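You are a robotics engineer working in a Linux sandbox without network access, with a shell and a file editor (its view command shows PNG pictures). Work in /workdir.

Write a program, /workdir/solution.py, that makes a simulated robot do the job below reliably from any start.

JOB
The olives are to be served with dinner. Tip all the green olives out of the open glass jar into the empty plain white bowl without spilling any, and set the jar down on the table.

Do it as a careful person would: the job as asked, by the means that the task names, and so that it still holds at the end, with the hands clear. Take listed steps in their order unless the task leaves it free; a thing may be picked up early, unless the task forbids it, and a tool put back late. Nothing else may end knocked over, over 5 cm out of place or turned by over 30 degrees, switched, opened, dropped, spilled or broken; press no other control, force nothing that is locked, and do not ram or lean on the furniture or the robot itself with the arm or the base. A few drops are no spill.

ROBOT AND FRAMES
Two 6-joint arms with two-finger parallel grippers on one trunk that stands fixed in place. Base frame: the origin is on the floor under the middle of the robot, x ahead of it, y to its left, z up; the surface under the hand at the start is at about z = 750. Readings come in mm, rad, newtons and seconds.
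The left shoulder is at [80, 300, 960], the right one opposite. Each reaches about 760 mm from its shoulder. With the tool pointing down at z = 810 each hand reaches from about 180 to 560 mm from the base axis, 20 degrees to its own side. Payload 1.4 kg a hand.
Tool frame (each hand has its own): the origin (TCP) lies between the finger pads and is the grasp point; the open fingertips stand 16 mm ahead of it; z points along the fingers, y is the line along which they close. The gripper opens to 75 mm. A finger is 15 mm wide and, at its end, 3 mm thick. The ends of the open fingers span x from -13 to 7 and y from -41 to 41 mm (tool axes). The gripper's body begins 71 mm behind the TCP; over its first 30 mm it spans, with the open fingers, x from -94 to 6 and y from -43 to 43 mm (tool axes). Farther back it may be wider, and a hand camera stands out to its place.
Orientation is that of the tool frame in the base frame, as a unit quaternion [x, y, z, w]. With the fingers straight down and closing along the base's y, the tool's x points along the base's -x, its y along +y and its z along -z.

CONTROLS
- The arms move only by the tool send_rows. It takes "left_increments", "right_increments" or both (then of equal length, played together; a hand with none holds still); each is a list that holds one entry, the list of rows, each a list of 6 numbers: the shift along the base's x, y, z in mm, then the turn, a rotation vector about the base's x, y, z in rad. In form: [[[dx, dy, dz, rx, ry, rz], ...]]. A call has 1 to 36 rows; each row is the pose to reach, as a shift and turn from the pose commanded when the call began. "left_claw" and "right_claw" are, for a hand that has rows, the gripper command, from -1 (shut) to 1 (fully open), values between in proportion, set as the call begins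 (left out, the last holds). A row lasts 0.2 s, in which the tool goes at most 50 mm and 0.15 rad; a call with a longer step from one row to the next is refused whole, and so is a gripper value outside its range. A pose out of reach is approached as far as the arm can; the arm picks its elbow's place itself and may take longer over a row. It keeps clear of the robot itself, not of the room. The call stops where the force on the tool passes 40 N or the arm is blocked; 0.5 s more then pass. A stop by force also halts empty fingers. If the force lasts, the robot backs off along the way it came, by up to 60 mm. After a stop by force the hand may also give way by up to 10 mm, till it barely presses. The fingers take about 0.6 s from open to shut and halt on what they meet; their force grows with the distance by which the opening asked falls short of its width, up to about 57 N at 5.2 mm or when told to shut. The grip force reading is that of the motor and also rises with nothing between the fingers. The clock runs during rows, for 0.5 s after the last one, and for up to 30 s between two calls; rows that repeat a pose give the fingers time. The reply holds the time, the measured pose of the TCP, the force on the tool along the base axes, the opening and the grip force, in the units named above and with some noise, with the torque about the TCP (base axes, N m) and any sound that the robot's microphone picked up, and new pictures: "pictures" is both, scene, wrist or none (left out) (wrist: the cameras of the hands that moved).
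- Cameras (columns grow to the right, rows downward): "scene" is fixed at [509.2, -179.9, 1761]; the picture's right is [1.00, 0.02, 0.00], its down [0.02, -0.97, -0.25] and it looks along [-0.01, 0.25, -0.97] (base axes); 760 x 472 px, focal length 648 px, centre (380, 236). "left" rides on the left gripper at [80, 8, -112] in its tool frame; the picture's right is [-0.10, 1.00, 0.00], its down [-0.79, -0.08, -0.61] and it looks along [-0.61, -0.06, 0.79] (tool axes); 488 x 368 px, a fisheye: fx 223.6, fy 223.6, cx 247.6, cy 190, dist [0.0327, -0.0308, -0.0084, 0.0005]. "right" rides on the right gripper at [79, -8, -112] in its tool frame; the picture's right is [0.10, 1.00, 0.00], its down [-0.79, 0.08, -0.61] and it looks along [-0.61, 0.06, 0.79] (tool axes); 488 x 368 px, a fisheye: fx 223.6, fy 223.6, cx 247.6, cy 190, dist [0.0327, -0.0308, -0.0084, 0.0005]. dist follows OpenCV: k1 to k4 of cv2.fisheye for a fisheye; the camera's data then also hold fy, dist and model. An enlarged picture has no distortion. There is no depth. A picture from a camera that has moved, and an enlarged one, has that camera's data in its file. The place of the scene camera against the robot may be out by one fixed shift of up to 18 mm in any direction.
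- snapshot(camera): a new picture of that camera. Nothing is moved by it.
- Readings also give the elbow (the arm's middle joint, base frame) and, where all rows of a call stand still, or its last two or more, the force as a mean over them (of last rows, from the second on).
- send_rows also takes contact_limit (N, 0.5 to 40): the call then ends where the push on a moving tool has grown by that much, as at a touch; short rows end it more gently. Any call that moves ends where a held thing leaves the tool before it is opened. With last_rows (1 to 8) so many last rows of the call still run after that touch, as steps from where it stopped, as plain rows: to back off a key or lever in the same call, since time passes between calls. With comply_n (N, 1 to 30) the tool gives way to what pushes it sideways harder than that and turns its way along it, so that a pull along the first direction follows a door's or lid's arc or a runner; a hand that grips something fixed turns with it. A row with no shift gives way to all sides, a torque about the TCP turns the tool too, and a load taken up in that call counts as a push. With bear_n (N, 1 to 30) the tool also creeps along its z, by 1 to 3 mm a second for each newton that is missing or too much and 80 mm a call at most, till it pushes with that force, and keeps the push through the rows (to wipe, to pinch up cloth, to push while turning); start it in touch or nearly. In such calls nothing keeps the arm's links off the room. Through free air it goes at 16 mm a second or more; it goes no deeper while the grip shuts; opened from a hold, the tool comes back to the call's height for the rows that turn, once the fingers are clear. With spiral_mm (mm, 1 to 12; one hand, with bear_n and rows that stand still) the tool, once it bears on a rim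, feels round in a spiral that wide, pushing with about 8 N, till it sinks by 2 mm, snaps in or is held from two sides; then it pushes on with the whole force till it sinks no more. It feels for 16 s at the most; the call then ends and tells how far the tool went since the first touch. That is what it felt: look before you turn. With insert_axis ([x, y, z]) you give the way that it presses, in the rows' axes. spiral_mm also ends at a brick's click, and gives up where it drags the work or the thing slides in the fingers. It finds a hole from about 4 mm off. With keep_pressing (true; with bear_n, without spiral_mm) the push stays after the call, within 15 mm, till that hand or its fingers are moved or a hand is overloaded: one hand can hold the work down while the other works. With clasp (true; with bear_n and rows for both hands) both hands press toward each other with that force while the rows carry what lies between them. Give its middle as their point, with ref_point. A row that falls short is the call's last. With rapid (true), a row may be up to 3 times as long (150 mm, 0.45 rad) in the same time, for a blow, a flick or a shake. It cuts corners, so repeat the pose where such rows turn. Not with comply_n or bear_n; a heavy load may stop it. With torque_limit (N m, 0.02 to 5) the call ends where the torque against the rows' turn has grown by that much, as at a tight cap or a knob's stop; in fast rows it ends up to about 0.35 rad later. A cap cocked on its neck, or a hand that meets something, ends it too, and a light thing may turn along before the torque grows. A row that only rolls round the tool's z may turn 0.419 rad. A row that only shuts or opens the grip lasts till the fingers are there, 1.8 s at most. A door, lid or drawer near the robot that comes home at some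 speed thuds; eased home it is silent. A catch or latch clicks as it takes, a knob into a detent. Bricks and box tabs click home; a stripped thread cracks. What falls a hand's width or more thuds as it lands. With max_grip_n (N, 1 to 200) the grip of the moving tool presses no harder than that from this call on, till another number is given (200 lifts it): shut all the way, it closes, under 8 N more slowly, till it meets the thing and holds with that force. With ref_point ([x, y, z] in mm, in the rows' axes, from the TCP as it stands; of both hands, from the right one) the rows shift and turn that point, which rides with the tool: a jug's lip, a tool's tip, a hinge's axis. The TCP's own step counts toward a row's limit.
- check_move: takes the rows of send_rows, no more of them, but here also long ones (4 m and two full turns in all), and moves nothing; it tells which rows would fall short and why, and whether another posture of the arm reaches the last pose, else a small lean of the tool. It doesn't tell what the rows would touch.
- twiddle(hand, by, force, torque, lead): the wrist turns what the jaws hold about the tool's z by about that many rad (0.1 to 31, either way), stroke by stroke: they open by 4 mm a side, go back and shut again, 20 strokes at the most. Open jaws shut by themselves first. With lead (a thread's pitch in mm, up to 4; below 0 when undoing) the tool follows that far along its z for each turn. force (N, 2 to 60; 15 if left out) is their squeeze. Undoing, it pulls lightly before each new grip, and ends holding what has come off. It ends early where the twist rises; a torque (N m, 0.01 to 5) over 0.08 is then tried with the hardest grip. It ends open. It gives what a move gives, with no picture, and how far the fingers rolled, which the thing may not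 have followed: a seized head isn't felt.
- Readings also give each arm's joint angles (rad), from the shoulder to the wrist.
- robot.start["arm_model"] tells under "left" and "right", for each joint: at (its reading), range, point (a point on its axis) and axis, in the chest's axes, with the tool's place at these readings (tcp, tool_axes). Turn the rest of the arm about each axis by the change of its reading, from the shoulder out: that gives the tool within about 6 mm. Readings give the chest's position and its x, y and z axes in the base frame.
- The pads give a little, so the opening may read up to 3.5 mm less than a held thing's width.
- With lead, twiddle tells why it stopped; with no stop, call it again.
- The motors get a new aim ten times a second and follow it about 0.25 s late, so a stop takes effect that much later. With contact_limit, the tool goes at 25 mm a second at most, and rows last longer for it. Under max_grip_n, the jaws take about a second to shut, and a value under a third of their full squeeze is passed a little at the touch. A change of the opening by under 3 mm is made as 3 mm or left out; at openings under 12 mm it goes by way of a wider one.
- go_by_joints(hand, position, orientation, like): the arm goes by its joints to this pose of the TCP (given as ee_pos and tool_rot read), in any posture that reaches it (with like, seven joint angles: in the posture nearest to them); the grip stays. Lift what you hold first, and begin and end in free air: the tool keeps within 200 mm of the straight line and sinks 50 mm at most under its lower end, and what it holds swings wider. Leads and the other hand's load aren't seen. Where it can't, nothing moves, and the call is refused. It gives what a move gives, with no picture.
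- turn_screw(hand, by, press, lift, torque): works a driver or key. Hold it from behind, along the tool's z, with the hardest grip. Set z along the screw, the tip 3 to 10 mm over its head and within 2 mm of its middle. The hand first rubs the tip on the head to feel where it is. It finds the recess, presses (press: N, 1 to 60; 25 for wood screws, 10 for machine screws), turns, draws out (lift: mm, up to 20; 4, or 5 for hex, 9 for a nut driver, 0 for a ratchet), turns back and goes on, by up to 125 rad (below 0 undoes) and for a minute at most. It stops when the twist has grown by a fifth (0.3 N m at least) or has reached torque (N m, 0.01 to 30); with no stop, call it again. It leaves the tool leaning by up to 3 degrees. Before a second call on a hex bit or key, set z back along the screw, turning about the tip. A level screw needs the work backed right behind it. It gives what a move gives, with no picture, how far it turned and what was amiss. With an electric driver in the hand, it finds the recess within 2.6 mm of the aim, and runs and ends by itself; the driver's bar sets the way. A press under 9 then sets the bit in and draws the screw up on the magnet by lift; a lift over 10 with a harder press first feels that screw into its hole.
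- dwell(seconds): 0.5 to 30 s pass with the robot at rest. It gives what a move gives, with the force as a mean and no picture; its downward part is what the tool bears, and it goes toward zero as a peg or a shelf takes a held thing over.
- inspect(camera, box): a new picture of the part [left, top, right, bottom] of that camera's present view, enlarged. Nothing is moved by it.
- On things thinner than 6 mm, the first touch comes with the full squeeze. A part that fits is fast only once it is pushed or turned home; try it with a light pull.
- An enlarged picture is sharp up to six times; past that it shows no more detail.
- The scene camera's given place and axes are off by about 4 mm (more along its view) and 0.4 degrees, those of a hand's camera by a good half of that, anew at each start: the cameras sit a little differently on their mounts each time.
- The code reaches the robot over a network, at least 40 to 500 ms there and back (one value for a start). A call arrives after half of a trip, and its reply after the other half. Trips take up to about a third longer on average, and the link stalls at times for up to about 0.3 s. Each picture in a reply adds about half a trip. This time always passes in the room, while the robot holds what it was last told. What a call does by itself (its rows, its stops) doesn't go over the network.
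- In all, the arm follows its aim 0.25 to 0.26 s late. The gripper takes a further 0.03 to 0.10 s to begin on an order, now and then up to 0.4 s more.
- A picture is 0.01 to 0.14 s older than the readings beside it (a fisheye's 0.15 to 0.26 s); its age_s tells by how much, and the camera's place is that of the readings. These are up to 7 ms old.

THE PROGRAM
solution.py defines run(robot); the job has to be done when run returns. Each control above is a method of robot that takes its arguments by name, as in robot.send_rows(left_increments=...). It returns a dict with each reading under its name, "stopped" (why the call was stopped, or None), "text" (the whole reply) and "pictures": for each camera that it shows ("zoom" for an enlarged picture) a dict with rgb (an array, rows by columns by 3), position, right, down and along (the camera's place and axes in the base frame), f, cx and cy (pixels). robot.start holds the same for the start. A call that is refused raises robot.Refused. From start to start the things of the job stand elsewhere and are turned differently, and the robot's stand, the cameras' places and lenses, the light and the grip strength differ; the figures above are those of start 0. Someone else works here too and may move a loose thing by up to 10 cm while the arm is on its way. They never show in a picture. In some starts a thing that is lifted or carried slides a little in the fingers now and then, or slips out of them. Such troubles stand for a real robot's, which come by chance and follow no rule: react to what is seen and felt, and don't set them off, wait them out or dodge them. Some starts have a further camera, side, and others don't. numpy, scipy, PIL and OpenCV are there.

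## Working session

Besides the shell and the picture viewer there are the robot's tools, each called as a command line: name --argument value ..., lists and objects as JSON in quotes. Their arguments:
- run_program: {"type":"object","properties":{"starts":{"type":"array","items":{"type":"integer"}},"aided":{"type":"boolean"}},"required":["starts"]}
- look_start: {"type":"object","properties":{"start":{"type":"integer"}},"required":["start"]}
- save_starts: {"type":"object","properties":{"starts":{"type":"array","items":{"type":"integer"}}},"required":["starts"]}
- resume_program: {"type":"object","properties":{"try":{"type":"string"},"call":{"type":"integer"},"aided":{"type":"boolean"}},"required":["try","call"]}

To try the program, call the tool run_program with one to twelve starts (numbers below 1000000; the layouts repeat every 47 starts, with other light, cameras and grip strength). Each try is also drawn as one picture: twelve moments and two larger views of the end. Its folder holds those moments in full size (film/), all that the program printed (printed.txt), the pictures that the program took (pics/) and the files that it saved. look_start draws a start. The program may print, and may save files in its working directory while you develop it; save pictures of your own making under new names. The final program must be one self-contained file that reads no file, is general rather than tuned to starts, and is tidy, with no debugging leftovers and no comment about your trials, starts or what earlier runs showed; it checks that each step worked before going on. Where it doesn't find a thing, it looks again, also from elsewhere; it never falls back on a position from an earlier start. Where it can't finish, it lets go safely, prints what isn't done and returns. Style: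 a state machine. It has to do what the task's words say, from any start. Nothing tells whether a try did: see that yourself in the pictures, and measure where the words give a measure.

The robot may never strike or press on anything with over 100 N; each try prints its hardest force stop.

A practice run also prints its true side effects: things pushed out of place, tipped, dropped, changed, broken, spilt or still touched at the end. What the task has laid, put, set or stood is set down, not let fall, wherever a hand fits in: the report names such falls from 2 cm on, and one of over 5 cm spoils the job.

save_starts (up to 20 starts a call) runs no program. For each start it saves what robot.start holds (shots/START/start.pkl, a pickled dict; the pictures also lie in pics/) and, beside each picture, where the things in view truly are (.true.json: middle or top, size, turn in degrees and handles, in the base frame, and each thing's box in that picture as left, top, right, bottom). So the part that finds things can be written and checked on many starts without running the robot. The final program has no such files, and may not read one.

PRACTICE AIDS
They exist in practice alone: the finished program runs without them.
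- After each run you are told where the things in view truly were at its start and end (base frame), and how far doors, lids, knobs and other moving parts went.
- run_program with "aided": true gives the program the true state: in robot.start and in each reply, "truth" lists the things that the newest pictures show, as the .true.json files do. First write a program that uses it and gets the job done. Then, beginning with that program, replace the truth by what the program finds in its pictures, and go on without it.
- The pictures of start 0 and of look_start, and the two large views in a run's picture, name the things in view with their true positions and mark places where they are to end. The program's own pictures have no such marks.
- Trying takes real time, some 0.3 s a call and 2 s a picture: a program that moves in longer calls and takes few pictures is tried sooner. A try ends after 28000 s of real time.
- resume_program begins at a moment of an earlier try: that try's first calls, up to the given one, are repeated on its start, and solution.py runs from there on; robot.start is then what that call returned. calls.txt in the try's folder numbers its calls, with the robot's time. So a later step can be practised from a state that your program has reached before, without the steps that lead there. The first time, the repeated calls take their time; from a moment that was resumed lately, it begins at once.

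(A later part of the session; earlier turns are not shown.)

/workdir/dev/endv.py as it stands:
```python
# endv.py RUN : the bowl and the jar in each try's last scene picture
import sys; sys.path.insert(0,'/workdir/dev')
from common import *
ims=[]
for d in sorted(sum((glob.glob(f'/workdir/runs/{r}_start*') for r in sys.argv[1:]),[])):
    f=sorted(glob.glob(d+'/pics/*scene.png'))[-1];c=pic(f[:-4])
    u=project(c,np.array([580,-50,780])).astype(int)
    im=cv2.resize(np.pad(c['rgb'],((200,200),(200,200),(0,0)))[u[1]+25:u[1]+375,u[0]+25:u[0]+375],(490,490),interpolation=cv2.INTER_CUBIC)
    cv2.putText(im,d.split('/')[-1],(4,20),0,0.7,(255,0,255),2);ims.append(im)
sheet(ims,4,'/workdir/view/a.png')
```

View /workdir/view/a.png

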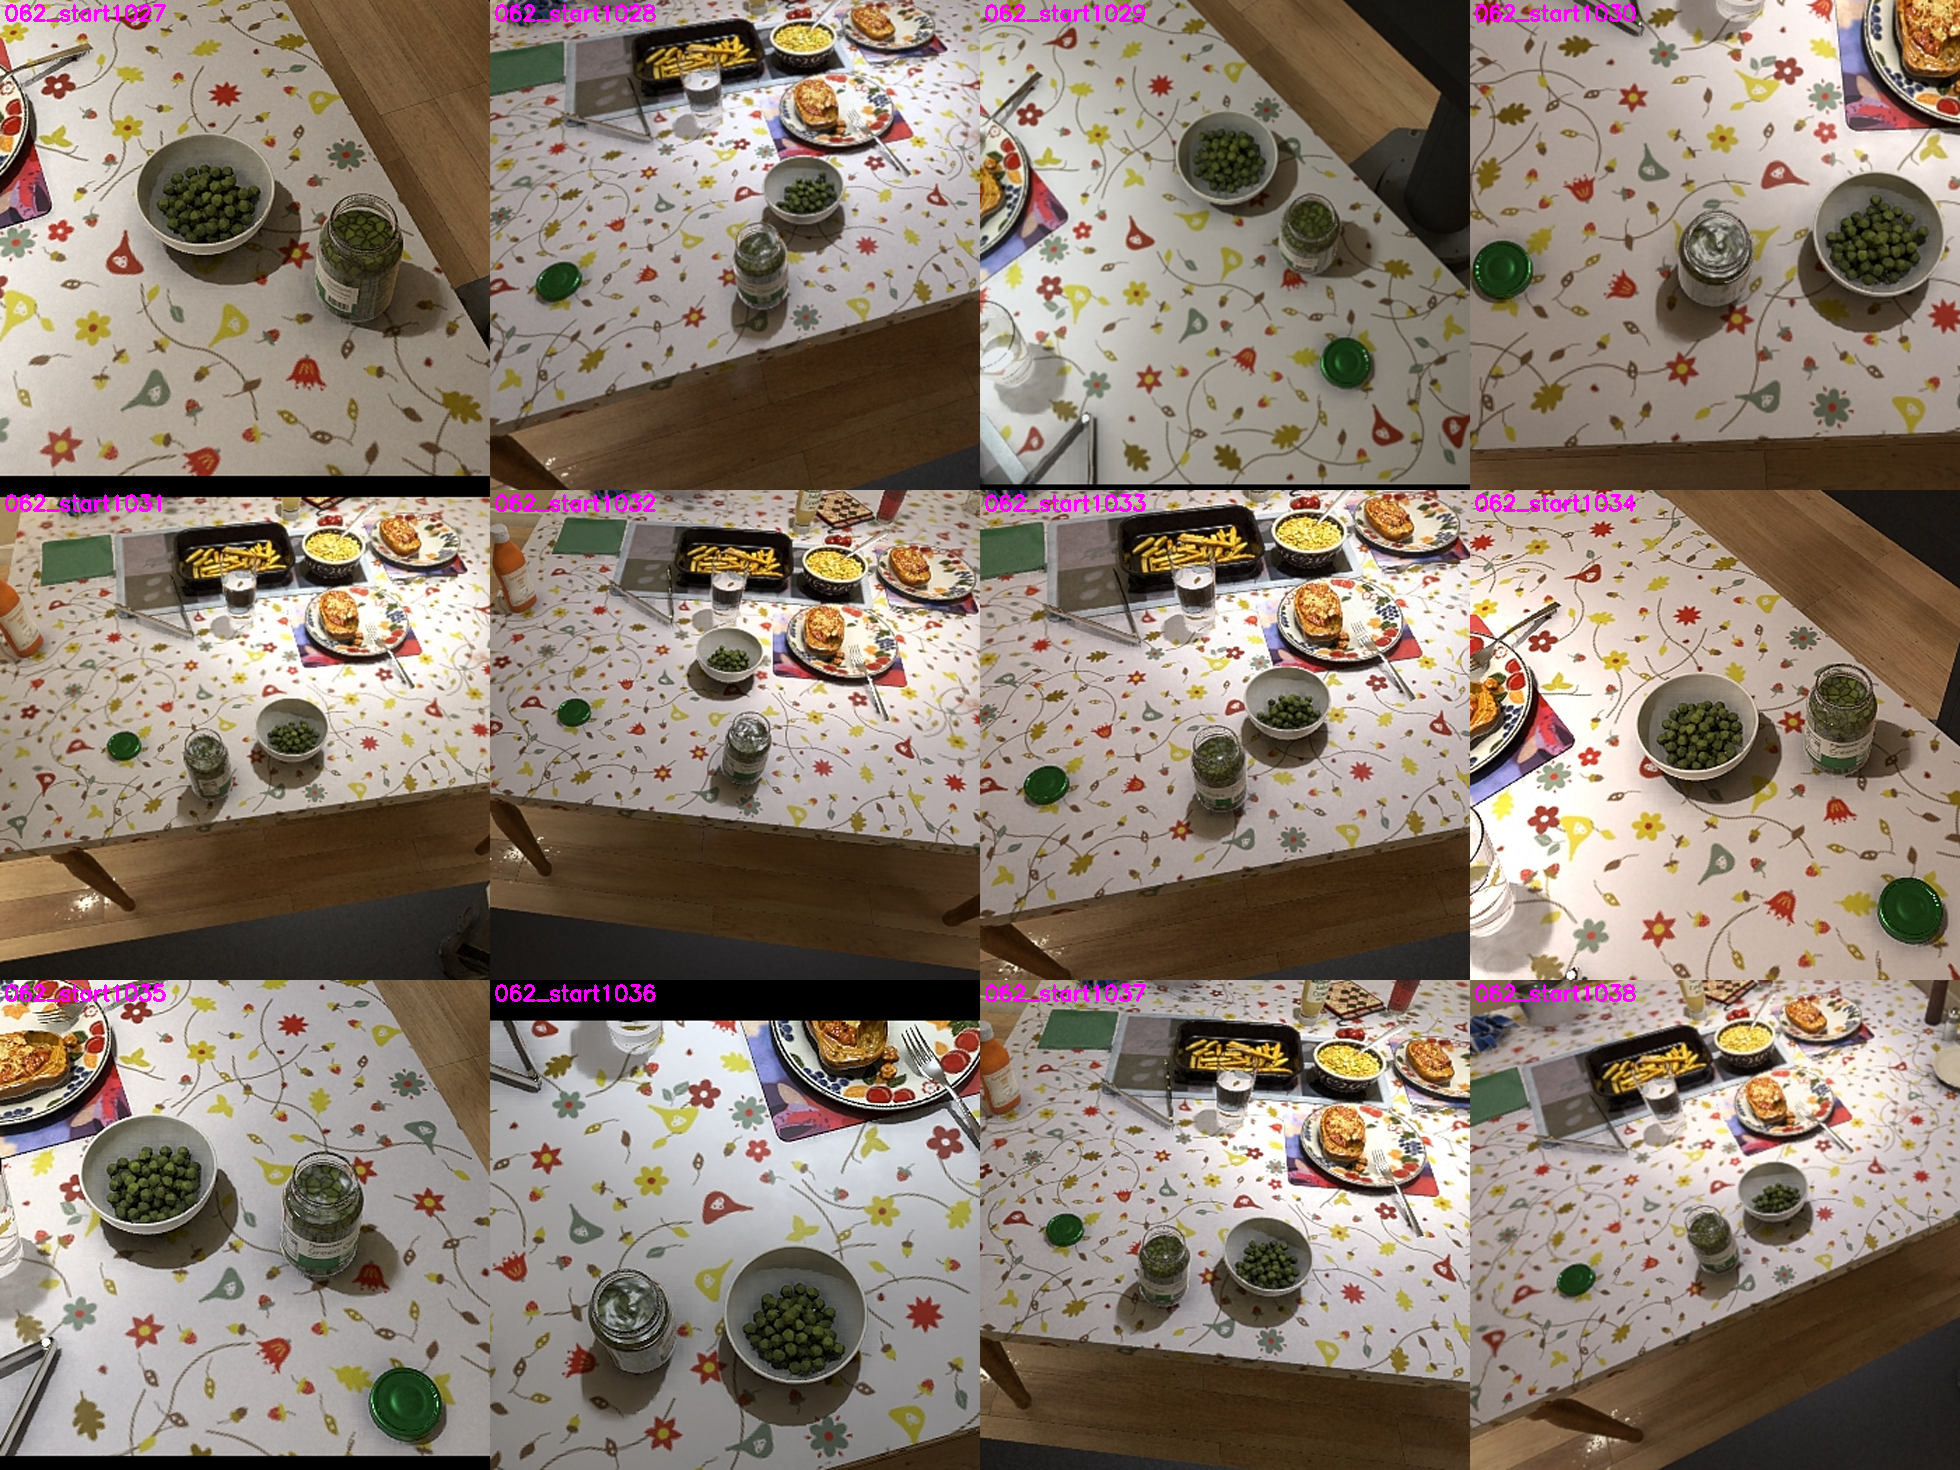

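run_program --starts '[1039,1040,1041,1042,1043,1044,1045,1046,1047,52311,407718,880123]'

```text
start 1039: the program ran to its end; ended at 202 s after 85 calls; force stops 0; side effects: none; picture: runs/063_start1039/film.png
truly, at the start (base frame, mm): jar of green olives middle [725.0, 100.0, 816.0], turned 130.0 degrees; cereal bowl middle [564.0, -156.0, 784.0], turned -21.0 degrees; lid middle [550.0, 250.0, 757.0], turned -90.0 degrees; dinner fork middle [705.0, -383.0, 772.0], turned 19.0 degrees; piece of stuffing middle [763.0, -320.0, 769.0], turned -51.0 degrees; piece of stuffing middle [784.0, -327.0, 768.0], turned -90.0 degrees
truly, at the end (base frame, mm): jar of green olives middle [495.0, 6.0, 816.0], turned 100.0 degrees; cereal bowl middle [564.0, -156.0, 784.0], turned -21.0 degrees; lid middle [550.0, 250.0, 757.0], turned -90.0 degrees
truly, parts that move: tongs arm turns from 0 (shut) to 44 (open) degrees: -0 at the start, -0 to -0 on the way, -0 at the end; burger sauce bottle flip lid turns from 0 (shut) to 150 (open) degrees: -0 at the start, -0 to -0 on the way, -0 at the end
Done: the olives are in the bowl and the jar stands on the table.

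start 1040: the program ran to its end; ended at 160 s after 79 calls; force stops 0; side effects: none; picture: runs/063_start1040/film.png
truly, at the start (base frame, mm): jar of green olives middle [598.0, 49.0, 816.0], turned 60.0 degrees; cereal bowl middle [634.0, -247.0, 784.0], turned 90.0 degrees; lid middle [600.0, 200.0, 757.0], turned -90.0 degrees; dinner fork middle [755.0, -433.0, 772.0], turned 19.0 degrees; piece of stuffing middle [813.0, -370.0, 769.0], turned -51.0 degrees
truly, at the end (base frame, mm): jar of green olives middle [532.0, -104.0, 816.0], turned 30.0 degrees; cereal bowl middle [634.0, -247.0, 784.0], turned 90.0 degrees
truly, parts that move: tongs arm turns from 0 (shut) to 44 (open) degrees: -0 at the start, -0 to -0 on the way, -0 at the end
Done: the olives are in the bowl and the jar stands on the table.

start 1041: the program ran to its end; ended at 206 s after 93 calls; force stops 0; side effects: none; picture: runs/063_start1041/film.png
truly, at the start (base frame, mm): jar of green olives middle [647.0, 96.0, 816.0], turned 162.0 degrees; cereal bowl middle [562.0, -171.0, 784.0], turned -31.0 degrees; lid middle [550.0, 300.0, 757.0], turned -90.0 degrees; dinner fork middle [705.0, -333.0, 772.0], turned 19.0 degrees; piece of stuffing middle [763.0, -270.0, 769.0], turned -51.0 degrees; piece of stuffing middle [784.0, -277.0, 768.0], turned -90.0 degrees
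truly, at the end (base frame, mm): jar of green olives middle [546.0, -25.0, 816.0], turned 155.0 degrees; cereal bowl middle [562.0, -171.0, 784.0], turned -31.0 degrees; lid middle [550.0, 300.0, 757.0], turned -90.0 degrees
truly, parts that move: tongs arm turns from 0 (shut) to 44 (open) degrees: -0 at the start, -0 to -0 on the way, -0 at the end
Done: the olives are in the bowl and the jar stands on the table.

start 1042: the program ran to its end; ended at 98 s after 47 calls; force stops 0; side effects: none; picture: runs/063_start1042/film.png
truly, at the start (base frame, mm): jar of green olives middle [592.0, 191.0, 816.0], turned 29.0 degrees; cereal bowl middle [517.0, -49.0, 784.0], turned 122.0 degrees; lid middle [550.0, 300.0, 757.0], turned -90.0 degrees; dinner fork middle [705.0, -333.0, 772.0], turned 19.0 degrees; piece of stuffing middle [763.0, -270.0, 769.0], turned -51.0 degrees; piece of stuffing middle [784.0, -277.0, 768.0], turned -90.0 degrees
truly, at the end (base frame, mm): jar of green olives middle [531.0, 137.0, 816.0], turned 20.0 degrees; cereal bowl middle [517.0, -49.0, 784.0], turned 122.0 degrees; lid middle [550.0, 300.0, 757.0], turned -90.0 degrees
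truly, parts that move: burger sauce bottle flip lid turns from 0 (shut) to 150 (open) degrees: -0 at the start, -0 to -0 on the way, -0 at the end; tongs arm turns from 0 (shut) to 44 (open) degrees: -0 at the start, -0 to -0 on the way, -0 at the end
Done: the olives are in the bowl and the jar stands on the table.

start 1043: the program ran to its end; ended at 202 s after 97 calls; force stops 0; side effects: none; picture: runs/063_start1043/film.png
truly, at the start (base frame, mm): jar of green olives middle [636.0, 129.0, 816.0], turned -30.0 degrees; cereal bowl middle [519.0, -104.0, 784.0], turned -79.0 degrees; lid middle [550.0, 300.0, 757.0], turned -90.0 degrees; dinner fork middle [705.0, -333.0, 772.0], turned 19.0 degrees; piece of stuffing middle [763.0, -270.0, 769.0], turned -51.0 degrees; piece of stuffing middle [784.0, -277.0, 768.0], turned -90.0 degrees
truly, at the end (base frame, mm): jar of green olives middle [450.0, 45.0, 816.0], turned -42.0 degrees; cereal bowl middle [519.0, -104.0, 784.0], turned -79.0 degrees; lid middle [550.0, 300.0, 757.0], turned -90.0 degrees
truly, parts that move: tongs arm turns from 0 (shut) to 44 (open) degrees: -0 at the start, -0 to -0 on the way, -0 at the end
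Trouble in 'fetch': stopped in row 17 (left hand): the held thing left the tool; the commanded pose is now the measured one
Done: the olives are in the bowl and the jar stands on the table.

start 1044: the program ran to its end; ended at 333 s after 161 calls; force stops 0; side effects: none; picture: runs/063_start1044/film.png
truly, at the start (base frame, mm): jar of green olives middle [702.0, 164.0, 816.0], turned -26.0 degrees; cereal bowl middle [507.0, -67.0, 784.0], turned 68.0 degrees; lid middle [550.0, 300.0, 757.0], turned -90.0 degrees; dinner fork middle [705.0, -333.0, 772.0], turned 19.0 degrees; piece of stuffing middle [763.0, -270.0, 769.0], turned -51.0 degrees; piece of stuffing middle [784.0, -277.0, 768.0], turned -90.0 degrees
truly, at the end (base frame, mm): jar of green olives middle [506.0, 112.0, 816.0], turned -45.0 degrees; cereal bowl middle [507.0, -67.0, 784.0], turned 68.0 degrees; lid middle [550.0, 300.0, 757.0], turned -90.0 degrees
truly, parts that move: tongs arm turns from 0 (shut) to 44 (open) degrees: -0 at the start, -0 to -0 on the way, -0 at the end; burger sauce bottle flip lid turns from 0 (shut) to 150 (open) degrees: -0 at the start, -0 to -0 on the way, -0 at the end
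Trouble in 'fetch': stopped in row 13 (left hand): the held thing left the tool; the commanded pose is now the measured one
Trouble in 'fetch': stopped in row 12 (left hand): the held thing left the tool; the commanded pose is now the measured one
Trouble in 'fetch': stopped in row 13 (left hand): the held thing left the tool; the commanded pose is now the measured one
Done: the olives are in the bowl and the jar stands on the table.

start 1045: the program ran to its end; ended at 212 s after 81 calls; force stops 0; side effects: none; picture: runs/063_start1045/film.png
truly, at the start (base frame, mm): jar of green olives middle [428.0, 185.0, 816.0], turned 147.0 degrees; cereal bowl middle [529.0, -78.0, 784.0], turned -69.0 degrees; lid middle [500.0, 300.0, 757.0], turned -90.0 degrees; dinner fork middle [655.0, -333.0, 772.0], turned 19.0 degrees; piece of stuffing middle [713.0, -270.0, 769.0], turned -51.0 degrees; piece of stuffing middle [734.0, -277.0, 768.0], turned -90.0 degrees; place mat middle [781.0, -276.0, 752.0], turned -90.0 degrees; dinner plate middle [790.0, -284.0, 765.0], turned -90.0 degrees; stuffed squash middle [803.0, -239.0, 783.0]
truly, at the end (base frame, mm): jar of green olives middle [449.0, 68.0, 816.0], turned 140.0 degrees; cereal bowl middle [529.0, -78.0, 784.0], turned -69.0 degrees; lid middle [500.0, 300.0, 757.0], turned -90.0 degrees; dinner fork middle [655.0, -333.0, 772.0], turned 19.0 degrees
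Done: the olives are in the bowl and the jar stands on the table.

start 1046: the program ran to its end; ended at 183 s after 91 calls; force stops 0; side effects: none; picture: runs/063_start1046/film.png
truly, at the start (base frame, mm): jar of green olives middle [682.0, 105.0, 816.0], turned -156.0 degrees; cereal bowl middle [538.0, -99.0, 784.0], turned -127.0 degrees; lid middle [600.0, 250.0, 757.0], turned -90.0 degrees; dinner fork middle [755.0, -383.0, 772.0], turned 19.0 degrees; piece of stuffing middle [813.0, -320.0, 769.0], turned -51.0 degrees
truly, at the end (base frame, mm): jar of green olives middle [456.0, 60.0, 816.0], turned -159.0 degrees; cereal bowl middle [538.0, -99.0, 784.0], turned -127.0 degrees; lid middle [600.0, 250.0, 757.0], turned -90.0 degrees
truly, parts that move: tongs arm turns from 0 (shut) to 44 (open) degrees: -0 at the start, -0 to -0 on the way, -0 at the end
Done: the olives are in the bowl and the jar stands on the table.

start 1047: the program ran to its end; ended at 186 s after 86 calls; force stops 0; side effects: none; picture: runs/063_start1047/film.png
truly, at the start (base frame, mm): jar of green olives middle [583.0, 87.0, 816.0], turned 13.0 degrees; cereal bowl middle [495.0, -140.0, 784.0], turned -156.0 degrees; lid middle [550.0, 200.0, 757.0], turned -90.0 degrees; dinner fork middle [705.0, -433.0, 772.0], turned 19.0 degrees; piece of stuffing middle [763.0, -370.0, 769.0], turned -51.0 degrees; piece of stuffing middle [784.0, -377.0, 768.0], turned -90.0 degrees
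truly, at the end (base frame, mm): jar of green olives middle [486.0, 34.0, 816.0], turned 14.0 degrees; cereal bowl middle [495.0, -140.0, 784.0], turned -156.0 degrees; lid middle [550.0, 200.0, 757.0], turned -90.0 degrees; dinner fork middle [705.0, -433.0, 772.0], turned 19.0 degrees
truly, parts that move: tongs arm turns from 0 (shut) to 44 (open) degrees: -0 at the start, -0 to -0 on the way, -0 at the end
Done: the olives are in the bowl and the jar stands on the table.

start 52311: the program ran to its end; ended at 178 s after 90 calls; force stops 0; side effects: none; picture: runs/063_start52311/film.png
truly, at the start (base frame, mm): jar of green olives middle [684.0, 201.0, 816.0], turned -161.0 degrees; cereal bowl middle [602.0, -66.0, 784.0], turned -52.0 degrees; lid middle [550.0, 250.0, 757.0], turned -90.0 degrees; dinner fork middle [705.0, -383.0, 772.0], turned 19.0 degrees; piece of stuffing middle [763.0, -320.0, 769.0], turned -51.0 degrees; piece of stuffing middle [784.0, -327.0, 768.0], turned -90.0 degrees
truly, at the end (base frame, mm): jar of green olives middle [479.0, 52.0, 816.0], turned 168.0 degrees; cereal bowl middle [602.0, -66.0, 784.0], turned -52.0 degrees; lid middle [550.0, 250.0, 757.0], turned -90.0 degrees
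truly, parts that move: burger sauce bottle flip lid turns from 0 (shut) to 150 (open) degrees: -0 at the start, -0 to -0 on the way, -0 at the end; tongs arm turns from 0 (shut) to 44 (open) degrees: -0 at the start, -0 to -0 on the way, -0 at the end
Done: the olives are in the bowl and the jar stands on the table.

start 407718: the program ran to its end; ended at 184 s after 87 calls; force stops 0; side effects: none; picture: runs/063_start407718/film.png
truly, at the start (base frame, mm): jar of green olives middle [707.0, 114.0, 816.0], turned 60.0 degrees; cereal bowl middle [608.0, -100.0, 784.0], turned 15.0 degrees; lid middle [600.0, 250.0, 757.0], turned -90.0 degrees; dinner fork middle [755.0, -383.0, 772.0], turned 19.0 degrees; piece of stuffing middle [813.0, -320.0, 769.0], turned -51.0 degrees
truly, at the end (base frame, mm): jar of green olives middle [495.0, 32.0, 816.0], turned 44.0 degrees; cereal bowl middle [608.0, -100.0, 784.0], turned 16.0 degrees; lid middle [600.0, 250.0, 757.0], turned -90.0 degrees
truly, parts that move: tongs arm turns from 0 (shut) to 44 (open) degrees: -0 at the start, -0 to -0 on the way, -0 at the end; burger sauce bottle flip lid turns from 0 (shut) to 150 (open) degrees: -0 at the start, -0 to -0 on the way, -0 at the end
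Done: the olives are in the bowl and the jar stands on the table.

start 880123: the program ran to its end; ended at 269 s after 124 calls; force stops 0; side effects: none; picture: runs/063_start880123/film.png
truly, at the start (base frame, mm): jar of green olives middle [676.0, 103.0, 816.0], turned -160.0 degrees; cereal bowl middle [673.0, -111.0, 784.0], turned 55.0 degrees; lid middle [500.0, 200.0, 757.0], turned -90.0 degrees; dinner fork middle [655.0, -433.0, 772.0], turned 19.0 degrees; piece of stuffing middle [713.0, -370.0, 769.0], turned -51.0 degrees; piece of stuffing middle [734.0, -377.0, 768.0], turned -90.0 degrees; place mat middle [781.0, -376.0, 752.0], turned -90.0 degrees; dinner plate middle [790.0, -384.0, 765.0], turned -90.0 degrees; stuffed squash middle [803.0, -339.0, 783.0]
truly, at the end (base frame, mm): jar of green olives middle [511.0, 2.0, 816.0], turned -170.0 degrees; cereal bowl middle [673.0, -111.0, 784.0], turned 55.0 degrees; lid middle [500.0, 200.0, 757.0], turned -90.0 degrees; dinner fork middle [655.0, -433.0, 772.0], turned 19.0 degrees
truly, parts that move: tongs arm turns from 0 (shut) to 44 (open) degrees: -0 at the start, -0 to -0 on the way, -0 at the end; burger sauce bottle flip lid turns from 0 (shut) to 150 (open) degrees: -0 at the start, -0 to -0 on the way, -0 at the end
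Trouble in 'fetch': stopped in row 12 (left hand): the held thing left the tool; the commanded pose is now the measured one
Done: the olives are in the bowl and the jar stands on the table.
```

```bash
cd /workdir; tail -3 runs/059_start1019/log.txt | cut -c1-500; cmp solution.py dev/good_062.py && echo same
```

```text
{'name': 'jar of green olives', 'centre': [487.0, 22.0, 816.0], 'size': [84.0, 84.0, 133.0], 'yaw': 103.0, 'tilt': 0, 'foot_top_z': [750.0, 883.0]}
{'name': 'cereal bowl', 'centre': [539.0, -152.0, 784.0], 'size': [150.0, 148.0, 68.0], 'yaw': 98.0, 'tilt': 0, 'foot_top_z': [750.0, 818.0]}
['jar of green olives', 'cereal bowl', 'lid', 'dinner fork', 'piece of stuffing', 'rows', 'pint glass', 'tongs', 'tongs arm', 'chip', 'stuffed squash', 'place mat', 'dinner plate']
same
```

```bash
cd /workdir && python3 dev/endv.py 063; echo "tries with slip-outs:"; grep -l "left the tool" runs/06[23]_*/printed.txt | wc -l; echo "slip-outs:"; cat runs/06[23]_*/printed.txt | cut -c1-60 | sed 's/row [0-9]*.*//' | sort | uniq -c; grep -n -i -E "truth|open\(|pickle|debug|_log" solution.py
```

```text
tries with slip-outs:
6
slip-outs:
     24 Done: the olives are in the bowl and the jar stands on the t
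      1 The jar has slid in the fingers; taking it anew.
      1 Trouble in 'bring_back': stopped in 
      9 Trouble in 'fetch': stopped in 
      2 Trouble in 'grasp': the fingers do not get round the neck
      1 Trouble in 'lift': stopped in 
```

View /workdir/view/a.png

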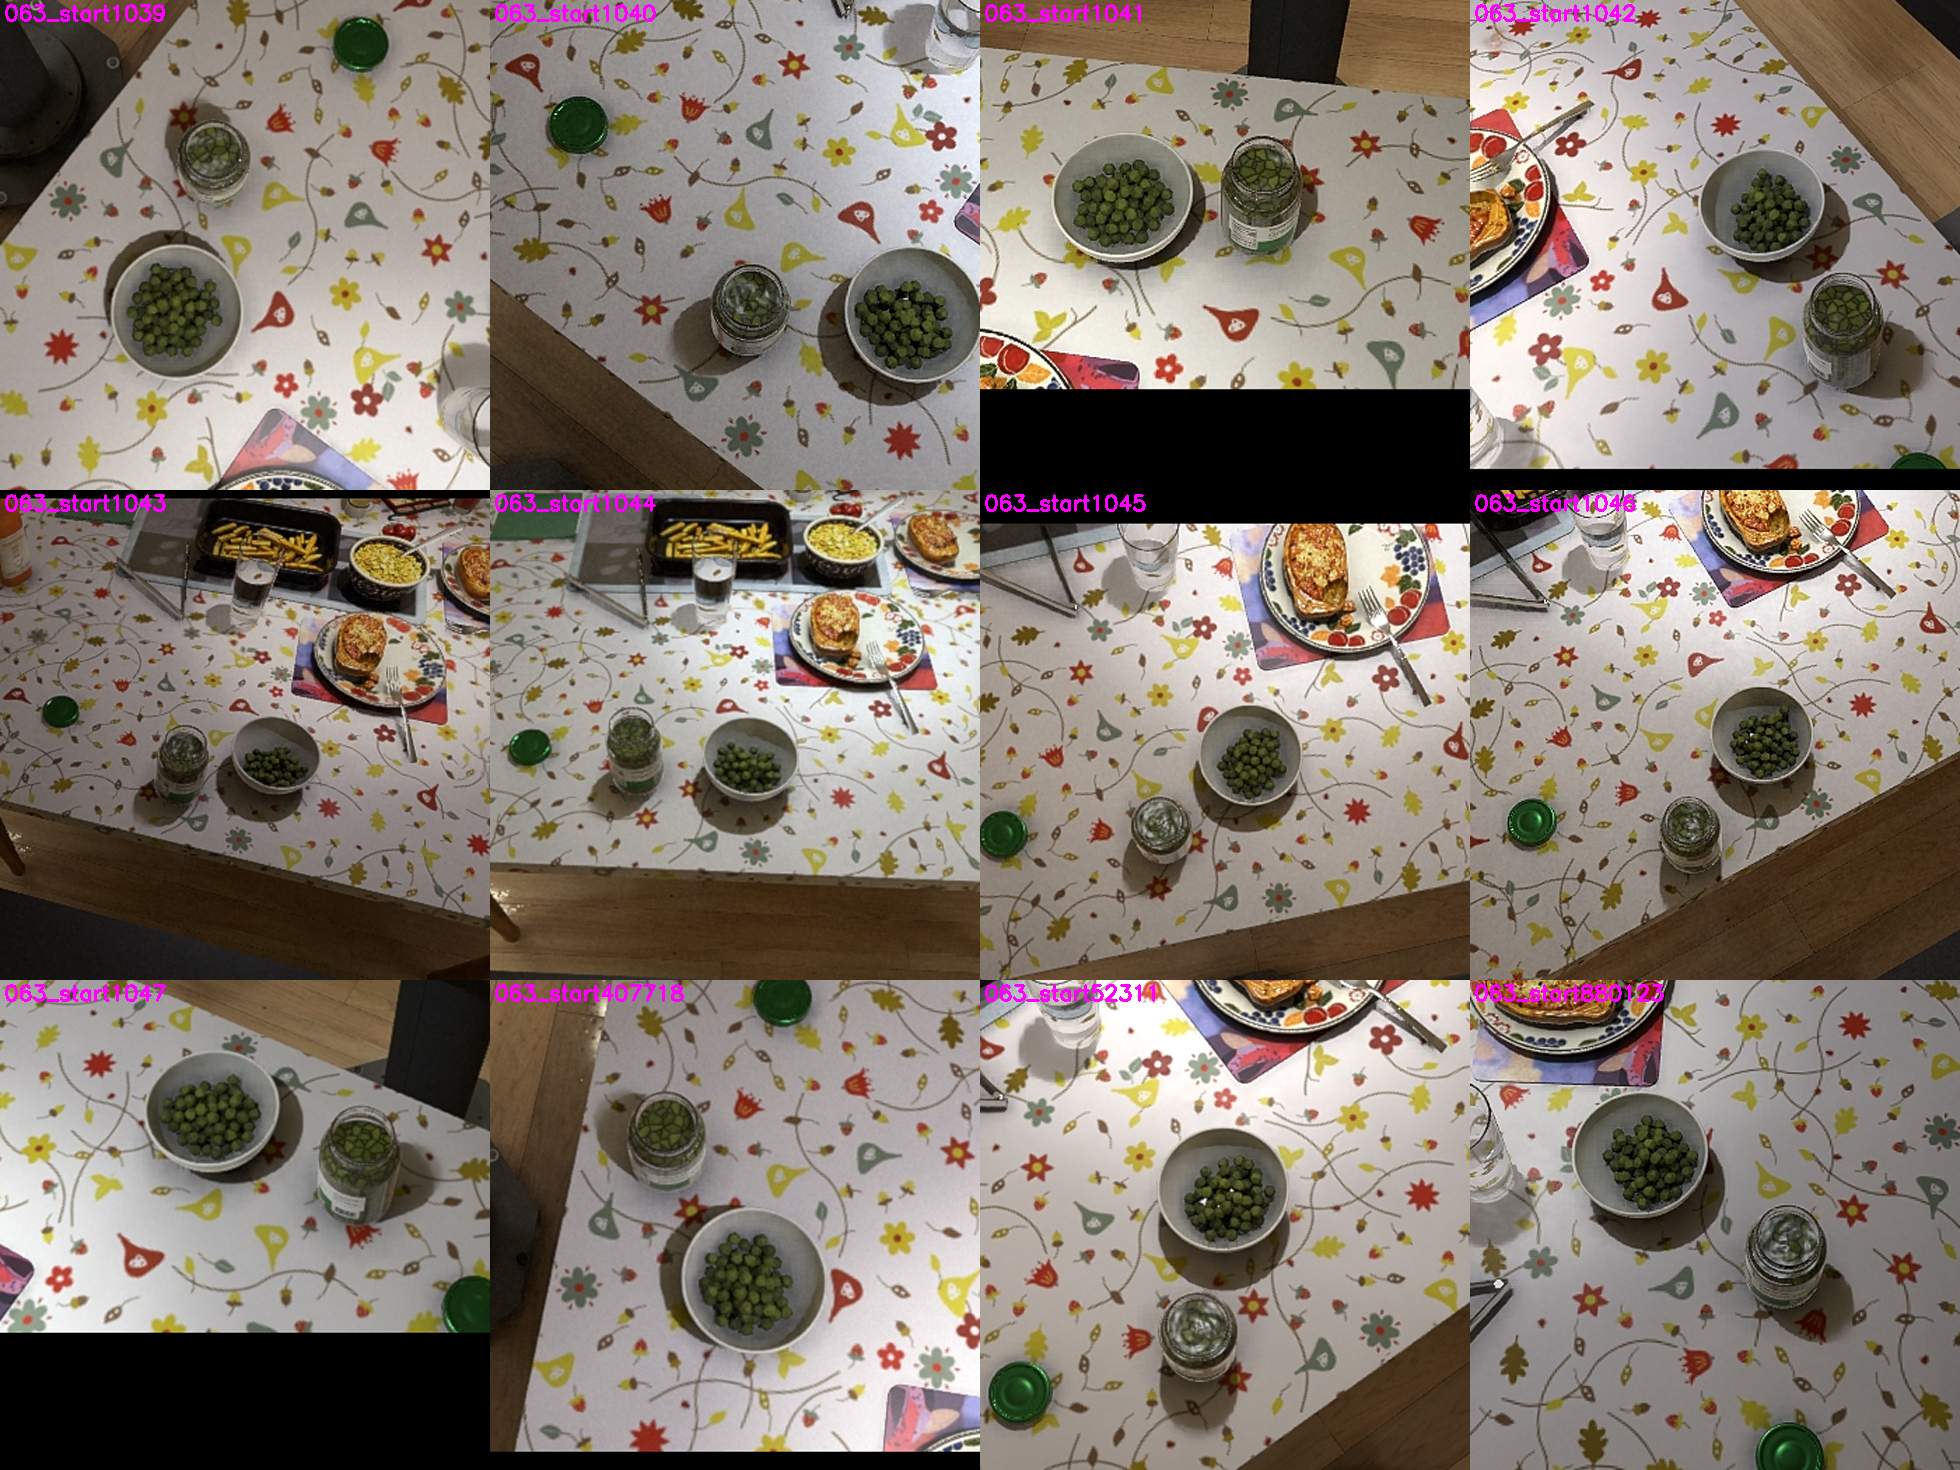

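```bash
cd /workdir && cmp solution.py runs/063_start880123/solution.py && cmp solution.py runs/062_start1027/solution.py && echo identical && grep -c "left the tool" runs/06[23]_*/printed.txt | grep -v ':0'
```

```text
identical
runs/062_start1029/printed.txt:1
runs/062_start1031/printed.txt:1
runs/062_start1032/printed.txt:4
runs/063_start1043/printed.txt:1
runs/063_start1044/printed.txt:3
runs/063_start880123/printed.txt:1
```

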